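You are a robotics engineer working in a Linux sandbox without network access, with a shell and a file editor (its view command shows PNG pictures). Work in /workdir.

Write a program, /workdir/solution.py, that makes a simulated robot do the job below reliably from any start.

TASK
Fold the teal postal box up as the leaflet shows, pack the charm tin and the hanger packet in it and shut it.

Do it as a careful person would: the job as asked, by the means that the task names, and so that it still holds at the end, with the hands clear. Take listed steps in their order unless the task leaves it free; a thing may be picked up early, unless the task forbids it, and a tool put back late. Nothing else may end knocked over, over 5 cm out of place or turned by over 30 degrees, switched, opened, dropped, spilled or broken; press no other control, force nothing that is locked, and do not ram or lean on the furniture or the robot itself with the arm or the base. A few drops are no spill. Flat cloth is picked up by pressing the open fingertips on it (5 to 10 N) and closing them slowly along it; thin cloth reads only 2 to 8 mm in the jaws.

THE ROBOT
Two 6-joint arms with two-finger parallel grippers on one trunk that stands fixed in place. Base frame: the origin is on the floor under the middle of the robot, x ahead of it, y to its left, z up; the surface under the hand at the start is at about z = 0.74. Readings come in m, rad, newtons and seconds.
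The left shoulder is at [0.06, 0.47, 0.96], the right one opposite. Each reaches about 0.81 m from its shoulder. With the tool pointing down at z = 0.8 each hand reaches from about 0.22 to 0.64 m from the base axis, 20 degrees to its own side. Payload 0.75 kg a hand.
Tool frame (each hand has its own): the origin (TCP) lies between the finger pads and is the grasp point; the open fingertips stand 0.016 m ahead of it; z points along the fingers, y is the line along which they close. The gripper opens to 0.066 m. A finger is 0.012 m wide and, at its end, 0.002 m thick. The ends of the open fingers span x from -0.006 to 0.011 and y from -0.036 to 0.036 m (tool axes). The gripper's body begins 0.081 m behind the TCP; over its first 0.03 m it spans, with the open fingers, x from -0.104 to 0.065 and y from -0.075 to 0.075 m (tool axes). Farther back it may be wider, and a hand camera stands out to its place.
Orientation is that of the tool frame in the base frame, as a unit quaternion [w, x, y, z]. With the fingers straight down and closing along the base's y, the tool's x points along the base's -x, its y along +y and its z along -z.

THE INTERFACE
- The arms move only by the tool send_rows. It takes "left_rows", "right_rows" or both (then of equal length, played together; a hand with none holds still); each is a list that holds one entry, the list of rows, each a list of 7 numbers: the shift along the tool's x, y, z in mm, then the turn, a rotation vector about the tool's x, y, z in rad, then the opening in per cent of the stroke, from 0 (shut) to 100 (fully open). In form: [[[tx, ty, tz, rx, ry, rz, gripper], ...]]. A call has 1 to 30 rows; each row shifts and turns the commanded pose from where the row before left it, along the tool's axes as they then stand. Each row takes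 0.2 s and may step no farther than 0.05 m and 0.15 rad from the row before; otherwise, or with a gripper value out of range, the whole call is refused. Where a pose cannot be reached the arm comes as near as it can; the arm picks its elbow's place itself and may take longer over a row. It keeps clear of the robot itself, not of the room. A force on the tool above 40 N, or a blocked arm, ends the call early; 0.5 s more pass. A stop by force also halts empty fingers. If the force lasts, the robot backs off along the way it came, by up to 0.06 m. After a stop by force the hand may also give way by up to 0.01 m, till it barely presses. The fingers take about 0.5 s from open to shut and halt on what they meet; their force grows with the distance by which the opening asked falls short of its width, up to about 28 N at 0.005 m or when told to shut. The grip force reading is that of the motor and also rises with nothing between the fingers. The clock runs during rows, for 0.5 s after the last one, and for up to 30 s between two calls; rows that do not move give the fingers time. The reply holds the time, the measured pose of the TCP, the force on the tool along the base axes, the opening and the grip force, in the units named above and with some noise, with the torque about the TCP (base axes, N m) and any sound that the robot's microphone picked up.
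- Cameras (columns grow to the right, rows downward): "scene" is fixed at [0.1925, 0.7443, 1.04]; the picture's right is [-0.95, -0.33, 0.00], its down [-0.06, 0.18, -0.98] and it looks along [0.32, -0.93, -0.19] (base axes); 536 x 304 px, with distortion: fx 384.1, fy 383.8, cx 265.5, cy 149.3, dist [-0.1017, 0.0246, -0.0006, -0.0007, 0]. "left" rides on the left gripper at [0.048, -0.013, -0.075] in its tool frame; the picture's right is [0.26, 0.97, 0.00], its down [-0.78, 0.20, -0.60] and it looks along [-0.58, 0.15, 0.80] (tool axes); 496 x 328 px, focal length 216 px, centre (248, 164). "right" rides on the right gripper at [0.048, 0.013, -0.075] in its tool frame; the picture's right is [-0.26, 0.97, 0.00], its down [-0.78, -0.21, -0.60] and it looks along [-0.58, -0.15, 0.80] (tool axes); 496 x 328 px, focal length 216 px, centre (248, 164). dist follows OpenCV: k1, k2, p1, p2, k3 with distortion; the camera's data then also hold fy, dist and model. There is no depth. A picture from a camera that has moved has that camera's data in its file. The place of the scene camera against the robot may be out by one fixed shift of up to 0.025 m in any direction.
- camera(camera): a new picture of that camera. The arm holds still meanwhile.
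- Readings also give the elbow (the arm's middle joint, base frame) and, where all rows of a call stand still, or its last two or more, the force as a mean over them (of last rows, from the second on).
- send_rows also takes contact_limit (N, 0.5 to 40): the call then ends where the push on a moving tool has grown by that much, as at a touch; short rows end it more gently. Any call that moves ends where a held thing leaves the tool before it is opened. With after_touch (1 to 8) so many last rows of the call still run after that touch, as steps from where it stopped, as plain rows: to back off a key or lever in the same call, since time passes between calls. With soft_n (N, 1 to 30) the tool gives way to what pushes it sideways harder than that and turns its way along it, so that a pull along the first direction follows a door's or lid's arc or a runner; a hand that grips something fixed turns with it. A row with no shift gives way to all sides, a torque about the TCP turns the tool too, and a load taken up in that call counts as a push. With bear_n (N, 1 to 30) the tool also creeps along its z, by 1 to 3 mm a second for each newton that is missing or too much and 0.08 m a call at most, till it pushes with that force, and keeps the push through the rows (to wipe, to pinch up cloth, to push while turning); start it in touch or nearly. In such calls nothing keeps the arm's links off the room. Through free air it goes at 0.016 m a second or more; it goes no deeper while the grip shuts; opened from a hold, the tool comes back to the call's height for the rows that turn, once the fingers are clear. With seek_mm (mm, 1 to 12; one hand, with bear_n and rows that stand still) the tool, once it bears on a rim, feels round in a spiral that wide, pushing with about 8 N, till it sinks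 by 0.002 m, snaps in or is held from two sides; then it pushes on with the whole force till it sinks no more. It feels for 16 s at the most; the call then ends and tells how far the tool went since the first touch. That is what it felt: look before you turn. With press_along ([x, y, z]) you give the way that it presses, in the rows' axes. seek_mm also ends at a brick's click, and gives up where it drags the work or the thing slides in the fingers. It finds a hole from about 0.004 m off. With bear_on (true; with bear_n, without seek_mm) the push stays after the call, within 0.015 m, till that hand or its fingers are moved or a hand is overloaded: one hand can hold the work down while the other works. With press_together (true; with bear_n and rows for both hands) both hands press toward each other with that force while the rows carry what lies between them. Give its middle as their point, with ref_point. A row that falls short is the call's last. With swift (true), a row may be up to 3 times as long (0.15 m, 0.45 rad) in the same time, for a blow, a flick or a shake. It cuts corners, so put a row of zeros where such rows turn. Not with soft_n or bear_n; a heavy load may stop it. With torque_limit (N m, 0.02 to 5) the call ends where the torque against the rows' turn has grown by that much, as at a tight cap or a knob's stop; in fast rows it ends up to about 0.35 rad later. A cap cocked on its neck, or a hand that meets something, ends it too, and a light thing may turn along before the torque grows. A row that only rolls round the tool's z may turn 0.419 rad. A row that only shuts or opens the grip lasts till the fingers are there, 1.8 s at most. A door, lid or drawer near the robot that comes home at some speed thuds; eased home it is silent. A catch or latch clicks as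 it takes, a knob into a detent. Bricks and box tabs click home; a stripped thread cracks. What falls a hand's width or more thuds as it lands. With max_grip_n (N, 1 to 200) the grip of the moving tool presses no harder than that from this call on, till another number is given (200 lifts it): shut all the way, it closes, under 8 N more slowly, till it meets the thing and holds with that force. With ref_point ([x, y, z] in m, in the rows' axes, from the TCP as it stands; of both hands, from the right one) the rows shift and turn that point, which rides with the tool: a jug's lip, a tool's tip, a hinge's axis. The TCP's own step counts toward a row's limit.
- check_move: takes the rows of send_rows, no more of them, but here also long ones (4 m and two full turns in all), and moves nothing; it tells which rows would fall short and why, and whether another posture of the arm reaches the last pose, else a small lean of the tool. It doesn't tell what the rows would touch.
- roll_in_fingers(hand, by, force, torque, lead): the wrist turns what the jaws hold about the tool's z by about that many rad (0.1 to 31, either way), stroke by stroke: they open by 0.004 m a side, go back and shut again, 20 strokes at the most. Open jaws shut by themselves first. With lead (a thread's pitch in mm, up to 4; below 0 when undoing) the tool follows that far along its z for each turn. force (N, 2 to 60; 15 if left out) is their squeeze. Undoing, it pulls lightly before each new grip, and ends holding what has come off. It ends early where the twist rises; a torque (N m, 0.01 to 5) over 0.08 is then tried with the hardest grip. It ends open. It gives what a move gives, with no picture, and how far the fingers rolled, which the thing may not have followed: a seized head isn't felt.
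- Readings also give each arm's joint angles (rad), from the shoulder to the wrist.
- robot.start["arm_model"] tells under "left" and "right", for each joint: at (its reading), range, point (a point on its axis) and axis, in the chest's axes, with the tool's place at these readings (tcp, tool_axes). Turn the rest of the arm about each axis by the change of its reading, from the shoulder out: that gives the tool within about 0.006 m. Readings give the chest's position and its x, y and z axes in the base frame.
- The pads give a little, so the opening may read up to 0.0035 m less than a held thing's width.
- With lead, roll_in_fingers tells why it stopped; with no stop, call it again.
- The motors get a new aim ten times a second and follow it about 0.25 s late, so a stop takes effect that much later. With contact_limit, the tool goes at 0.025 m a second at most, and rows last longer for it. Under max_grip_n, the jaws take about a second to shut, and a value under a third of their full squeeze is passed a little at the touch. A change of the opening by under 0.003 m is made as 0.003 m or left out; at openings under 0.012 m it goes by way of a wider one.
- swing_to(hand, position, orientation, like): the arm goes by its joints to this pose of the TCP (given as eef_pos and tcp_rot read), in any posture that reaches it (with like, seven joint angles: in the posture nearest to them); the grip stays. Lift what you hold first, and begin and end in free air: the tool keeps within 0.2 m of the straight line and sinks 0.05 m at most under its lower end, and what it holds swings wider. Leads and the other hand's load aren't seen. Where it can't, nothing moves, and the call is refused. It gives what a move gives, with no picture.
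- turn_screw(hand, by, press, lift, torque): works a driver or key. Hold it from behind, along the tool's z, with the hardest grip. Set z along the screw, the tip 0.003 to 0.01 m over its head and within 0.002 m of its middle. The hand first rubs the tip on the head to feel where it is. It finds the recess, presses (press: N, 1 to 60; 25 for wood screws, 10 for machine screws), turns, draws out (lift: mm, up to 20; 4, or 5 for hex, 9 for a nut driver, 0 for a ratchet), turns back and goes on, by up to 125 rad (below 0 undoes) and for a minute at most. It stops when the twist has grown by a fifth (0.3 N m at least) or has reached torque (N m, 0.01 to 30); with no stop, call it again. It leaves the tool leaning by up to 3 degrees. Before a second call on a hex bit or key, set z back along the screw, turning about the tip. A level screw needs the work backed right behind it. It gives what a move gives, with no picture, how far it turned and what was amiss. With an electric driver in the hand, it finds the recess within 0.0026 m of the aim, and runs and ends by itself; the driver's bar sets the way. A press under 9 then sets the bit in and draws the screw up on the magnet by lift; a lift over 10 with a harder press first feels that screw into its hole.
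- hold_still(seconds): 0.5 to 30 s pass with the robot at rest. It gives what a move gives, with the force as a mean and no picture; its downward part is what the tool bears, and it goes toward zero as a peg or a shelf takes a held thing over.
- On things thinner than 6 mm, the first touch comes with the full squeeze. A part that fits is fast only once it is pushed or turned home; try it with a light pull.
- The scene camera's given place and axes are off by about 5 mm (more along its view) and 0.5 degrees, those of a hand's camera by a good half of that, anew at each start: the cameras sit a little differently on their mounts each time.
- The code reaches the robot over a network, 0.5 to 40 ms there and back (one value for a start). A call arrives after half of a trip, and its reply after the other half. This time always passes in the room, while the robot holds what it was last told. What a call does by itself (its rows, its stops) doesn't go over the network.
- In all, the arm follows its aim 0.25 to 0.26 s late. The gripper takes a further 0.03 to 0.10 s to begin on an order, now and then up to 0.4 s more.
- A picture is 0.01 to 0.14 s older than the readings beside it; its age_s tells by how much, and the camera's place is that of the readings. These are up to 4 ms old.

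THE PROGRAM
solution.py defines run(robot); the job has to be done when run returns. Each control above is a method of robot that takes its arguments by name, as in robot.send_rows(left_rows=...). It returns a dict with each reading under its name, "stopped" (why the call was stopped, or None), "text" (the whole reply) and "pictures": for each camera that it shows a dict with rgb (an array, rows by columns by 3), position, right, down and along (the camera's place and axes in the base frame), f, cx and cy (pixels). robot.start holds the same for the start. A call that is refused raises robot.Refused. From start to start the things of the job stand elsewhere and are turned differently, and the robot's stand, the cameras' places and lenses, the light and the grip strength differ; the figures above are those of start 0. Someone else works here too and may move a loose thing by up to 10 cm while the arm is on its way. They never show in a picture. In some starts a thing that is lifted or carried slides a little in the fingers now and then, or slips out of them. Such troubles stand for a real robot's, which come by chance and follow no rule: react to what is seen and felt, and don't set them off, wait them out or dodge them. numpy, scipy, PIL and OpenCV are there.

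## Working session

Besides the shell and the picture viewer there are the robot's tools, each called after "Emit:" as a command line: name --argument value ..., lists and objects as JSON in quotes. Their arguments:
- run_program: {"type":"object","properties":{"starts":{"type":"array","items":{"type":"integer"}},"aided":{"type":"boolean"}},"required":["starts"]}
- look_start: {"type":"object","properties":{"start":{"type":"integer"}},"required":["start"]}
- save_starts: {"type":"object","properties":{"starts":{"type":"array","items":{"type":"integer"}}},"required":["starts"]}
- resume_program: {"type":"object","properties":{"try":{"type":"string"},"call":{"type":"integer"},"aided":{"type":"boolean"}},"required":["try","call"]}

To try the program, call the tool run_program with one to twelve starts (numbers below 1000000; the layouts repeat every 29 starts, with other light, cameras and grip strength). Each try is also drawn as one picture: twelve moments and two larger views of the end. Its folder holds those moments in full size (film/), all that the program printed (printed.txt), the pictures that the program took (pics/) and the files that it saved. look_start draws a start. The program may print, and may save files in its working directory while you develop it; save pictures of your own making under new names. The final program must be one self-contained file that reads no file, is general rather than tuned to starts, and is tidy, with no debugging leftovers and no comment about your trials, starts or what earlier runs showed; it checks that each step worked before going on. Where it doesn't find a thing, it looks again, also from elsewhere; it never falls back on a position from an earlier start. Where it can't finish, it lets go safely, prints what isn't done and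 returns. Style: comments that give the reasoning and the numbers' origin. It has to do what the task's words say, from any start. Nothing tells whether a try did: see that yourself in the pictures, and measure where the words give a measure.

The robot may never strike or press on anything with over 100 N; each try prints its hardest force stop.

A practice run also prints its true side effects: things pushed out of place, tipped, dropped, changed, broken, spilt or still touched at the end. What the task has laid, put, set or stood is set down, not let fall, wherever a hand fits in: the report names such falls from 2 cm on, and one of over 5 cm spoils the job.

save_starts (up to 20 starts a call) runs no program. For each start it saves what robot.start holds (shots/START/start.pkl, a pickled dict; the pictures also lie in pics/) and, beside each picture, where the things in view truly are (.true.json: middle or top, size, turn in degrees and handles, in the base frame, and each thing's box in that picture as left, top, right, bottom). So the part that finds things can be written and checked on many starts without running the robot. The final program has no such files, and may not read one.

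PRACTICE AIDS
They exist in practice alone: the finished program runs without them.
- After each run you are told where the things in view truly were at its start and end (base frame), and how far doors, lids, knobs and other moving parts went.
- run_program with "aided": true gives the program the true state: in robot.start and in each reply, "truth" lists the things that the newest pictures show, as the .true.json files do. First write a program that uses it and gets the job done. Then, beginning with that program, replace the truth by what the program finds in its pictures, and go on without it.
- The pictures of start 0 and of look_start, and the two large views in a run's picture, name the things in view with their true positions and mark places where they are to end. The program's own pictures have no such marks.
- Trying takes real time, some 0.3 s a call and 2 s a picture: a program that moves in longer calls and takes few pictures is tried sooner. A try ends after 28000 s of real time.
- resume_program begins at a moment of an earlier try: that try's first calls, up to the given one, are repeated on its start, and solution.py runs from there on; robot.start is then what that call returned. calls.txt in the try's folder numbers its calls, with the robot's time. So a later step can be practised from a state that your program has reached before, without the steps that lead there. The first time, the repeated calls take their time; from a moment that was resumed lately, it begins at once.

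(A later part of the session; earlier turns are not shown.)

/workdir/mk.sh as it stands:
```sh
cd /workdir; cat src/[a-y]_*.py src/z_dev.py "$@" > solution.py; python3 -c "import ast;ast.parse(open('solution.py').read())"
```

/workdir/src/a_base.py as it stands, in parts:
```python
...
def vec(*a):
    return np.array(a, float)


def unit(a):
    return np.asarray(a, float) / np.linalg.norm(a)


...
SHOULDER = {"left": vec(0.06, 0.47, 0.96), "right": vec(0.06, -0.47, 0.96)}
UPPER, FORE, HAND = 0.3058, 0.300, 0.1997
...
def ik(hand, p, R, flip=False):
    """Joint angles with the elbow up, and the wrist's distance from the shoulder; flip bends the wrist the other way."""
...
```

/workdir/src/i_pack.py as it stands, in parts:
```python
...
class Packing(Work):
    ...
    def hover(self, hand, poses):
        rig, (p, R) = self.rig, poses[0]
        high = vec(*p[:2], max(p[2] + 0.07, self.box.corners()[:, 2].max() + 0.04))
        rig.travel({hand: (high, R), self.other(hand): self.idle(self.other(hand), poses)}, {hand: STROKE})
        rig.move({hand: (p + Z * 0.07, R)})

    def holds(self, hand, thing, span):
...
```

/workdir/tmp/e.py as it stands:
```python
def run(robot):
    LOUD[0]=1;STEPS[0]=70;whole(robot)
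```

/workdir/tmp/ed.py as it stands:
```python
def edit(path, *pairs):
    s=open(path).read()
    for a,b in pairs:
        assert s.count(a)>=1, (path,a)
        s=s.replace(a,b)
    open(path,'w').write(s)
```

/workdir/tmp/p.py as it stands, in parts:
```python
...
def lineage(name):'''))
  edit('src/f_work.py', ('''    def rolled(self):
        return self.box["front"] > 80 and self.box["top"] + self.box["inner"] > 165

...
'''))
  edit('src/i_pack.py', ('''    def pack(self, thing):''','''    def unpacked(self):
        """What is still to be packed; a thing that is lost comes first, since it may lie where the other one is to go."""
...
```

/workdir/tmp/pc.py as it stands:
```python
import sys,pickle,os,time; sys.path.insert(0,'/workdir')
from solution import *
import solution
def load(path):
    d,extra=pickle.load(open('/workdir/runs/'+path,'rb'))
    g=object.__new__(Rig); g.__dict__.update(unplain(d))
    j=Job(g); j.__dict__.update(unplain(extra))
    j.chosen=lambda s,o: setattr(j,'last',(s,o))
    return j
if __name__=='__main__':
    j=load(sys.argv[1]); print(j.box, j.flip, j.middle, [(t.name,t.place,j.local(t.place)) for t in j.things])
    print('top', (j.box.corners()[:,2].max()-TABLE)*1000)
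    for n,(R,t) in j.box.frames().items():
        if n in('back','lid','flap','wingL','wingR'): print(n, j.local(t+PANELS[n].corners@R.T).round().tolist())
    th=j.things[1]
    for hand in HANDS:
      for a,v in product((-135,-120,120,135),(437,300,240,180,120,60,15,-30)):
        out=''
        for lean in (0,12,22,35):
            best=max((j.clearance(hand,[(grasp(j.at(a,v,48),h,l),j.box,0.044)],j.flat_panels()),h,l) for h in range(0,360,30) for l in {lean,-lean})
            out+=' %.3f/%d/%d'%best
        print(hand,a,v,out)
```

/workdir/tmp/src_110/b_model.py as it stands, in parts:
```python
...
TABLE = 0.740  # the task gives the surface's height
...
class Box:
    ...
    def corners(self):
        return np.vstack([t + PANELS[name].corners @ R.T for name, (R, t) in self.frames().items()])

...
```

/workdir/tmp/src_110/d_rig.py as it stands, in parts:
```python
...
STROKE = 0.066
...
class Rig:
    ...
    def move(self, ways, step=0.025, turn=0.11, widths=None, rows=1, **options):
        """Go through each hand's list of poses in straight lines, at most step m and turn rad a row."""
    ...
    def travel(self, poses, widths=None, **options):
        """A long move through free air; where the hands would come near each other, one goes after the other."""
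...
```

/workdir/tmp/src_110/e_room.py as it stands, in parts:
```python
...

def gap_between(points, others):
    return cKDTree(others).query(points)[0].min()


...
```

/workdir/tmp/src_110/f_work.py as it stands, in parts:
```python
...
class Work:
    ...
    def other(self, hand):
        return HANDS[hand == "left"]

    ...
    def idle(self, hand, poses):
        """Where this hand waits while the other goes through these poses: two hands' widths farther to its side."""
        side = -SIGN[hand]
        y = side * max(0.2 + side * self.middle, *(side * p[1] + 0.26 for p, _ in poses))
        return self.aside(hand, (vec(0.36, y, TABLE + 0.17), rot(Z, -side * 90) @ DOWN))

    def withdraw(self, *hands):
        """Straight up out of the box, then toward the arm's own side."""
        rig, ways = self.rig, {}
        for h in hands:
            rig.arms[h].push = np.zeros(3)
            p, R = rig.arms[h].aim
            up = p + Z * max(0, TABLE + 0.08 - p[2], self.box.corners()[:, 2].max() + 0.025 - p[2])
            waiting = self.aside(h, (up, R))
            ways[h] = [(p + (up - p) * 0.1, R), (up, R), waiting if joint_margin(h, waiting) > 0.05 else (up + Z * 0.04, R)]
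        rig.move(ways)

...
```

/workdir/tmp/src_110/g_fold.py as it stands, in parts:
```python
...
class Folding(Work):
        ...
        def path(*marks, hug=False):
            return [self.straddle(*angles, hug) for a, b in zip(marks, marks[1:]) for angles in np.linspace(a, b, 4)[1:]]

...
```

```bash
cd /workdir && cat > tmp/x.py <<'EOF'
import sys; sys.path.insert(0,'tmp')
from ed import edit
edit('src/e_room.py',
('''def gap_between(''','''def drawn_in(hand, p, R):
    """The pose, moved toward the shoulder by as much as keeps the arm from being stretched."""
    return p + unit((SHOULDER[hand] - p) * [1, 1, 0]) * max(0, ik(hand, p, R)[1] - (UPPER + FORE - 0.007)), R


def gap_between('''))
edit('src/f_work.py',
('''    def withdraw(self, *hands):''','''    def over_all(self):
        """The height of the tool at which the fingers, 0.02 m longer, pass over the box even if the lid reads 7 degrees low."""
        return self.box.corners()[:, 2].max() + 0.04

    def withdraw(self, *hands):'''),
('''            up = p + Z * max(0, TABLE + 0.08 - p[2], self.box.corners()[:, 2].max() + 0.025 - p[2])
''','''            up, _ = drawn_in(h, vec(*p[:2], max(p[2], TABLE + 0.08, self.over_all())), R)
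'''))
edit('src/i_pack.py',
('''        high = vec(*p[:2], max(p[2] + 0.07, self.box.corners()[:, 2].max() + 0.04))
        rig.travel({hand: (high, R), self.other(hand): self.idle(self.other(hand), poses)}, {hand: STROKE})
        rig.move({hand: (p + Z * 0.07, R)})
''','''        high = drawn_in(hand, vec(*p[:2], max(p[2] + 0.07, self.over_all())), R)
        rig.travel({hand: high, self.other(hand): self.idle(self.other(hand), poses)}, {hand: STROKE})
        rig.move({hand: drawn_in(hand, p + Z * 0.07, R)})
'''))
EOF
python3 tmp/x.py; grep -n "withdraw" src/*.py; sed -n 300,517p src/g_fold.py
```

```text
src/f_work.py:114:    def withdraw(self, *hands):
src/f_work.py:149:                self.withdraw(*HANDS)
src/g_fold.py:121:        self.withdraw(*HANDS)
src/g_fold.py:160:        self.withdraw(*HANDS)
src/g_fold.py:186:        self.withdraw(*HANDS)
src/g_fold.py:254:        self.withdraw(self.lid_hand)
src/g_fold.py:270:        self.withdraw(*HANDS)
src/g_fold.py:295:        self.withdraw(*HANDS)
src/g_fold.py:350:        self.withdraw(*HANDS)
src/g_fold.py:381:        self.withdraw(*HANDS)
src/g_fold.py:506:        self.withdraw(*HANDS)
src/h_shift.py:103:        self.withdraw(hand)
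src/i_pack.py:115:        self.withdraw(hand)
        box.x[3:5] = -box.dir(1, 0, 0)[:2] * np.radians(box["lid"] + box["back"])
        box.x[:3] += self.box.copy(lid=0, back=0).on("lid", 0, 93.1) - box.on("lid", 0, 93.1)
        return box

    def fold_leaf(self, name, top):
        """Fold a wing or the flap over to top degrees. One finger slips under it while the lid is still up; then the other
        hand presses the lid flat. The jaws close on the way, so that the upper finger keeps clear of that hand."""
        rig, hand, holder = self.rig, self.lid_hand, self.front_hand
        u = np.sign(PANELS[name].outward[0])
        flat = self.rocked()

        def stage(option, angle):
            outward, camera = option
            if name == "flap":
                point = self.flip * 28, np.interp(angle, (20, 60), (213, 214.5))
                lean = np.interp(angle, (30, 120), (55, 35))
                width = np.interp(angle, (30, 80, 135, top), (0.06, 0.03, 0.03, 0.01))
            else:
                point = u * np.interp(angle, (30, 80, 130, 160), (99, 95, 95, 97)), 158
                lean, width = np.interp(angle, (40, 110), (57, 42)), np.interp(angle, (40, 120), (STROKE, 0.0))
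            swing = rot(Z, -u * np.interp(angle, (50, 120), (outward, 0)))
            R = swing @ self.stance(0, lean, (camera, 0))
            box = flat.copy(**{name: angle})
            return touching(box, name, point, R, width, self.rear_finger(R)), box, width

        first = 24
        option = self.choose(product((20, 12, 5, 0), (-1, 1)), lambda o: self.clearance(
            hand, [stage(o, t) for t in np.linspace(first, top, 6)], ["lid", name]), 0.003)
        path = [stage(option, t) for t in np.linspace(first, top, 21)]
        places = [(-28, 150), (-28, 142)] if name == "flap" else [(self.flip * u * 5, 120), (self.flip * u * -8, 120)]
        hold = self.plan_hold(holder, places, path[::4], ("lid",))
        (under, R), _, width = path[0]
        under[2] = TABLE + lowest(R, width) + 0.0025
        behind = under - unit(R[:, 2] * [1, 1, 0]) * 0.02
        self.approach({hand: (behind, R), holder: hold}, {hand: width, holder: 0.0})
        self.alight(hand, (behind + Z * 0.002, R))
        rig.move({hand: (under, R)}, 0.004)
        rig.settle(hand, within=0.002, tries=2)
        self.note("under", [hand])
        self.hold(holder, hold, 27, 0.023)
        self.note("held")
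        poses, boxes, widths = zip(*path)
        rig.follow(hand, poses, widths, [box.frames()[name][0][:, 2] for box in boxes], 8 if name == "flap" else 6, holder=holder)
        self.note("leaf")
        rig.call("hold_still", seconds=8)
        rig.arms[hand].push = np.zeros(3)
        poses, _, widths = zip(*(stage(option, t) for t in np.linspace(top, 80, 8)))
        rig.play({hand: list(poses)}, {hand: widths})
        self.box[name] = SET * top
        self.release(holder, 0.02)
        self.withdraw(*HANDS)

    def raise_back(self, top=50):
        """Raise the back wall by the lid. From 50 degrees it springs back to 20, which leaves the tray open from above and
        the lid high enough for the hand that shuts it."""
        rig, hand, holder = self.rig, self.lid_hand, self.front_hand

        def stage(camera, angle):
            box = self.box.copy(back=angle, lid=np.interp(angle, (0, 6, 12, 25), (self.box["lid"], 21, 30, 38)))
            R = self.stance(0, np.interp(angle, (12, 45), (55, 38)), (camera, 0))
            width = np.interp(angle, (0, 45), (STROKE, 0.055))
            return touching(box, "lid", (0, np.interp(angle, (0, 20), (176, 168))), R, width, self.rear_finger(R)), box, width

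        angles = np.r_[0, 3, 6, 9, np.linspace(12, top, 8)]
        camera = self.choose((-1, 1), lambda c: self.clearance(hand, [stage(c, t) for t in angles[::2]], ("lid", "flap")))
        path = [stage(camera, t) for t in angles]
        hold = self.plan_hold(holder, [(0, 5), (0, -5)], path[::3] + path[-1:])
        (under, R), _, width = path[0]
        under[2] = TABLE + lowest(R, width) + 0.0025
        behind = under + self.dir(0, 1) * 0.025
        self.approach({hand: (behind, R), holder: hold}, {hand: width, holder: 0.0})
        self.hold(holder, hold, 18)
        self.alight(hand, (behind + Z * 0.002, R))
        rig.move({hand: (under, R)}, 0.004)
        poses, boxes, widths = zip(*path)
        rig.follow(hand, poses, widths, [box.frames()["lid"][0][:, 2] for box in boxes], 2)
        rig.call("hold_still", seconds=6)
        rig.arms[hand].push = np.zeros(3)
        p, R = poses[-1]
        rig.move({hand: (p + self.dir(0, 1) * 0.11, R)}, 0.012)
        self.box["back"], self.box["lid"] = 18, 26
        self.withdraw(*HANDS)

    def on_lid(self, opened, camera, total):
        """Pose, box and opening with the shut fingers on the lid, 75 mm from its crease, when back wall and lid are bent by
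        total degrees together. The back wall's crease has the longer lever and gives way first."""
        back = np.interp(total, (min(opened["back"] + opened["lid"], 129), 130), (opened["back"], 90))
        box = opened.copy(back=back, lid=total - back)
        R = self.stance(0, np.interp(total, (70, 110, 160), (58, 46, 30)), (camera, 0))
        return touching(box, "lid", (0, 168), R, 0.0, (-1, 1)), box, 0.0

    def push_lid(self, opened, camera, totals, force, most=24):
        poses, boxes, widths = zip(*(self.on_lid(opened, camera, total) for total in totals))
        return self.rig.follow(self.lid_hand, poses, widths, [box.frames()["lid"][0][:, 2] for box in boxes], force, most)

    def on_root(self, camera):
        """Stages that take the back wall up to the ears by a push 12 mm from the lid's crease, which hardly bends the lid."""
        first, stages = self.box["back"], []
        for angle in np.linspace(first, 88, 13):
            box = self.box.copy(back=angle, lid=np.interp(angle, (first, 88), (self.box["lid"], max(self.box["lid"], 44))))
            point = 0, np.interp(angle, (20, 35), (123, 105))
            stages.append((touching(box, "lid", point, self.stance(0, 50, (camera, 0)), 0.0, (-1, 1)), box, 0.0))
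        return stages

    def crease_back(self, camera):
        """If the lid bends ahead of the back wall, the wings run into the back ears instead of passing over them."""
        rig, hand = self.rig, self.lid_hand
        poses, boxes, widths = zip(*self.on_root(camera))
        rig.move({hand: poses[0]}, 0.012)
        rig.follow(hand, poses, widths, [box.frames()["lid"][0][:, 2] for box in boxes], 2, 12)
        self.note("root")
        rig.call("hold_still", seconds=5)
        rig.arms[hand].push = np.zeros(3)
        rig.move({hand: (poses[-1][0] + self.dir(0, 1) * 0.07, poses[-1][1])}, 0.008)
        self.box["back"] = 50

    def shut(self):
        """The lid's hand pushes the lid over while the other one holds the front wall. The flap has to stay sprung, since its
        rubbing on the inner wall is what keeps the box shut; so a finger's back then guides it in like a shoehorn."""
        rig, hand, holder = self.rig, self.lid_hand, self.front_hand
        opened, inward = self.box.copy(back=max(self.box["back"], 50)), self.dir(0, 1)
        first = opened["back"] + opened["lid"]

        def stage(camera, total):
            return self.on_lid(opened, camera, total)

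        def nest(option):
            """The jaws, 11 mm open, sit astride the front wall's top."""
            return tip_pose(self.at(0, -54.5, 38), self.stance(0, -option[0], (option[1], 0)))

        totals = np.linspace(first, 145, 17)
        camera = self.choose((-1, 1), lambda c: self.clearance(
            hand, self.on_root(c)[::4] + [stage(c, t) for t in np.linspace(first, 180, 7)], ("back", "lid", "flap")))
        path = [stage(camera, t) for t in totals]
        others = cKDTree(np.vstack([hand_points(pose, 0.0) for pose, _, _ in path[::3]]))
        option = self.choose(product((45, 50), (-1, 1)), lambda o: self.clearance(
            holder, [(nest(o), box, 0.011) for _, box, _ in path[::4]], ("front", "top", "inner"), others))

        def horn(v, w, lean, width=0.03):
            """The inner finger's tip at (v, w); the outer finger is outside the front wall."""
            R = self.stance(0, -lean, (option[1], 0))
            return tip_pose(self.at(0, v, w), R, width, *self.rear_finger(R))

        def give_up(why, *back_through):
            rig.arms[hand].push = np.zeros(3)
            rig.move({hand: [stage(camera, t)[0] for t in back_through]}, 0.006)
            raise Setback(why)

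        def together(pose, horn_force, total, force):
            lid, box, _ = stage(camera, total)
            rig.arms[holder].push = inward * horn_force
            rig.arms[hand].push = box.frames()["lid"][0][:, 2] * force - inward * horn_force / 2
            rig.move({holder: pose, hand: lid}, 0.003)
            self.note("tuck", [holder, hand])

        start, (p, R) = path[0][0], nest(option)
        behind = self.on_lid(self.box, camera, self.box["back"] + self.box["lid"])[0]
        behind = behind[0] + inward * 0.055, behind[1]
        self.approach({hand: behind, holder: (p, R)}, {hand: 0.0, holder: 0.011})
        rig.move({hand: behind, holder: (p + Z * 0.012, R)}, 0.012)
        rig.settle(holder, hand)
        rig.move({holder: (p - Z * 0.003, R)}, 0.003)
        rig.bear({holder: -Z * 16})
        rig.bear({holder: -Z * 18 + inward * 4})
        self.note("nest")
        self.crease_back(camera)
        rig.move({hand: [(start[0] + inward * 0.025, start[1]), start]}, 0.012)
        force = self.push_lid(opened, camera, totals, 2)
        self.box["back"], self.box["lid"] = 52, 40
        self.note("half")
        rig.bear({holder: np.zeros(3)})
        rig.move({holder: [(p - R[:, 2] * 0.015, R), horn(-64, 62, 28)]}, 0.008, widths={holder: 0.03})
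        rig.settle(holder, tries=2)
        self.note("over")
        if np.linalg.norm(rig.error(hand)) > 0.01:
            # The lid has met something, and the box has slid off under that push now that it isn't held.
            give_up("the lid catches on the box", 130, 110, 90)
        # The finger bends the flap in, dips behind the inner wall (v = -47, w = 40) and lies back to let the lid's edge by.
        together(horn(-52, 54, 27), 1, 145, force)
        together(horn(-39, 46, 26), 4, 145, force)
        together(horn(-38, 30, 35), 2, 154, force + 2)
        together(horn(-40, 31, 44), 0, 160, force + 4)
        force = self.push_lid(opened, camera, (162, 165, 168), force + 4)
        self.note("in", [holder, hand])
        if rig.error(hand)[2] > 0.006:
            # With the flap's end still over the rim, it would follow the finger out and be pressed flat.
            give_up("the flap doesn't slide in", 150, 130, 110, 90)
        # The finger leaves along its own back, so that its pad lifts off the rim instead of dragging the box along, and
        # the jaws open, so that the wall can't cant between them.
        rig.bear({hand: -Z * min(force, 4)})
        for v, w, width in ((-42, 37, 0.034), (-45, 44, 0.04), (-49, 52, 0.046)):
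            rig.move({holder: horn(v, w, 44, width)}, 0.003, widths={holder: width})
            self.note("out", [holder, hand])
        rig.move({holder: horn(-78, 82, 44, width)}, 0.012)
        self.note("off", [holder, hand])
        self.press_home(camera, (174, 178, 181))

    def press_home(self, camera, totals):
        """Press the lid level. 14 N is enough for the flap's rubbing and doesn't flatten one that stands on the wall."""
        rig, hand = self.rig, self.lid_hand
        self.push_lid(self.box.copy(back=90, lid=40), camera, totals, 6, 14)
        self.note("down")
        self.level = rig.error(hand)[2] < 0.005
        rig.call("hold_still", seconds=3)
        self.box["back"], self.box["lid"], self.box["flap"] = 87, 94, 84
        self.release(hand, 0.02)
        self.withdraw(*HANDS)

    def press_lid(self):
        """Finish a lid whose flap is in, but not all the way."""
        hand, opened = self.lid_hand, self.box.copy(back=90, lid=40)
        totals = np.linspace(min(self.box["back"] + self.box["lid"], 175) - 8, 181, 7)
        camera = self.choose((-1, 1), lambda c: self.clearance(
            hand, [self.on_lid(opened, c, t) for t in totals[::2]], ("lid", "flap")))
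        first = self.on_lid(opened, camera, totals[0])[0]
        self.approach({hand: first}, {hand: 0.0}, [first])
        self.alight(hand, first)
        self.press_home(camera, totals)
```

```bash
cd /workdir && awk '/== shutting/{p=1} p' runs/110_start42/log.txt | cut -c1-220; grep -n -B12 -A6 "doesn't give way" runs/110_start43/log.txt | cut -c1-220
```

```text
== shutting the lid #765
  chose -1 0.008
  chose (45, -1) 0.012
nest   #776 F [  1.4 -52.5  36.7] e[1.4 2.  1.7] F[ -2   2 -17] L [ -1.  205.1  59.2] e[-1.   0.  -0.6] F[0 0 0] 
root   #791 F [  1.5 -52.3  36.6] e[1.5 2.2 1.6] F[ -2   1 -17] L [ 1.3 49.8 48.9] e[ 1.3  1.1 -1. ] F[-1 -4 -3] 
half   #811 F [  1.4 -52.5  36.6] e[1.4 2.  1.6] F[ -2   1 -17] L [ 2.9 -4.9 82.3] e[ 3.   1.4 -1.8] F[-3  1  0] 
over   #815 F [  0.1 -77.3  55.6] e[ 0.1 -0.1  0.6] F[ 1  1 -2] L [ 3.2 -5.  82.2] e[ 3.3  1.4 -1.9] F[-3  2  1] 
tuck   #816 F [ -1.2 -66.8  46.7] e[-1.2 -1.5 -0.5] F[ 2  4 -2] L [ 3.1 -5.7 82.8] e[ 3.2  0.7 -1.4] F[-4  3  1] 
tuck   #817 F [  0.5 -51.9  39. ] e[ 0.5  0.6 -0.5] F[-2  2  3] L [ 4.4 -5.8 83.9] e[ 4.5  0.5 -0.2] F[-5  2  1] 
tuck   #818 F [ -1.  -48.6  20.2] e[-1.   1.7 -1.2] F[-2 -2  4] L [  3.2 -10.7  71.9] e[ 3.3  1.6 -2.5] F[-3  1 -1] 
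tuck   #819 F [ -0.6 -51.2  18.2] e[-0.6 -0.4 -2.4] F[-2 -3  5] L [  3.5 -14.4  69.8] e[3.6 1.2 2.4] F[ 0 -3 -8] 
in     #824 F [ -0.5 -52.1  17.8] e[-0.5 -1.3 -2.8] F[-1 -2  4] L [  3.3 -14.8  55.2] e[ 3.4  3.8 -2.6] F[-1 -3 -8] 
out    #826 F [ -2.4 -55.5  19.4] e[-2.4 -1.3 -5.8] F[-3 -5 10] L [  2.9 -15.2  55.2] e[ 3.   3.4 -2.6] F[-1  0 -3] 
out    #827 F [ -1.7 -60.9  25.2] e[-1.7 -1.5 -5. ] F[-3 -4  8] L [  3.  -15.1  55.1] e[ 3.1  3.5 -2.7] F[-1  0 -3] 
out    #828 F [ -0.5 -66.1  32.8] e[-0.5 -0.5 -3.2] F[-3 -4  7] L [  3.4 -14.9  54.9] e[ 3.5  3.7 -2.9] F[-1  0 -2] 
off    #829 F [ -4.4 -93.1  62.9] e[-4.4  1.4 -3.1] F[ 0 -3  5] L [  3.4 -14.9  54.8] e[ 3.5  3.7 -3. ] F[-1  0 -2] 
down   #837 F [ -5.5 -94.2  63.4] e[-5.5  0.4 -2.6] F[3 1 1] L [  5.8 -20.4  50. ] e[5.9 0.3 8.5] F[  1  -4 -20] 
  inspect #845 top=94 inner=85 back=87 lid=97 flap=82 bearL=89  | m0.88 [-7.6  1.5] 0.3 top~80 inner~99 lid~91
== shutting the lid #845
  chose -1 0.025
down   #860 F [  -2.4 -272.8  150.5] e[-5.7  1.6 -3.4] F[3 0 3] L [  1.3 -21.3  42.1] e[ 1.4 -0.6  0.6] F[-2  3  1] 
  inspect #868  | m0.86 [-7.5  1.8] 0.4 top~80 inner~99 lid~90
!! DONE
136-at     #491 F [ -26.9 -234.5    4.2] e[-0.8 -0.3 -0.8] F[0 0 1] 
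137-got 48.8#492 F [ -27.7 -234.9    2.7] e[-1.5 -0.7 -2.3] F[-1 -1  5] 
138-put    #497 F [ -26.8 -254.3    2.6] e[-0.8 -1.6 -1.4] F[0 0 2] 
139-  charm tin #501 0.95 [340.  241.5] 0 err [1.  2.5] 58 z0.748
140-  inspect #506  | m0.88 [6.1 2.6] 0.8 flap~10
141-  chose (('front', (0, -76, 3.3)), 0, 'left', -1) 0.023
142-  charm tin #522 0.64 [343. 249.] 0 err [ 4. 10.] 58 z0.748
143-  inspect #522 (0.358 0.058 179)  | m0.87 [5.1 2.3] 1.2 flap~7
144-  chose (20, -1) 0.013
145-  chose (((5.0), 120), 35, 0, -90) 0.007
146-under  #528 L [ 94.7 140.7  32.4] e[ 0.7 -0.5 -0.1] F[-1  1  1] 
147-held   #534 F [  4.3 117.4   3.6] e[-0.7 -2.6 -1.2] F[  3   5 -30] L [ 97.  141.3  31.4] e[ 2.9  0.2 -1.1] F[-3  3  3] 
148:!! folding a wing: a panel doesn't give way
149-  second look (0.3634 0.0648 176.7) front=89 top=80 inner=99 lid=10 flap=10 sideR=91 fearR=89 bearR=89 sideL=91 fearL=89 bearL=90 wingL=79 0.86
150-  charm tin #557 0.68 [340.  241.5] 0 err [1.  2.5] 58 z0.748
151-  inspect #557 (0.359 0.062 176) wingL=76  | m0.89 [4.1 3.2] 0.9 flap~9
152-== folding a wing #557
153-  chose (20, -1) 0.013
154-  chose (((5.0), 120), 35, 0, -90) 0.008
```

```bash
cd /workdir; printf 'def run(robot):\n    LOUD[0]=1;STEPS[0]=70;whole(robot)\n' > tmp/e.py; sh mk.sh tmp/e.py
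```

```text
(no output)
```

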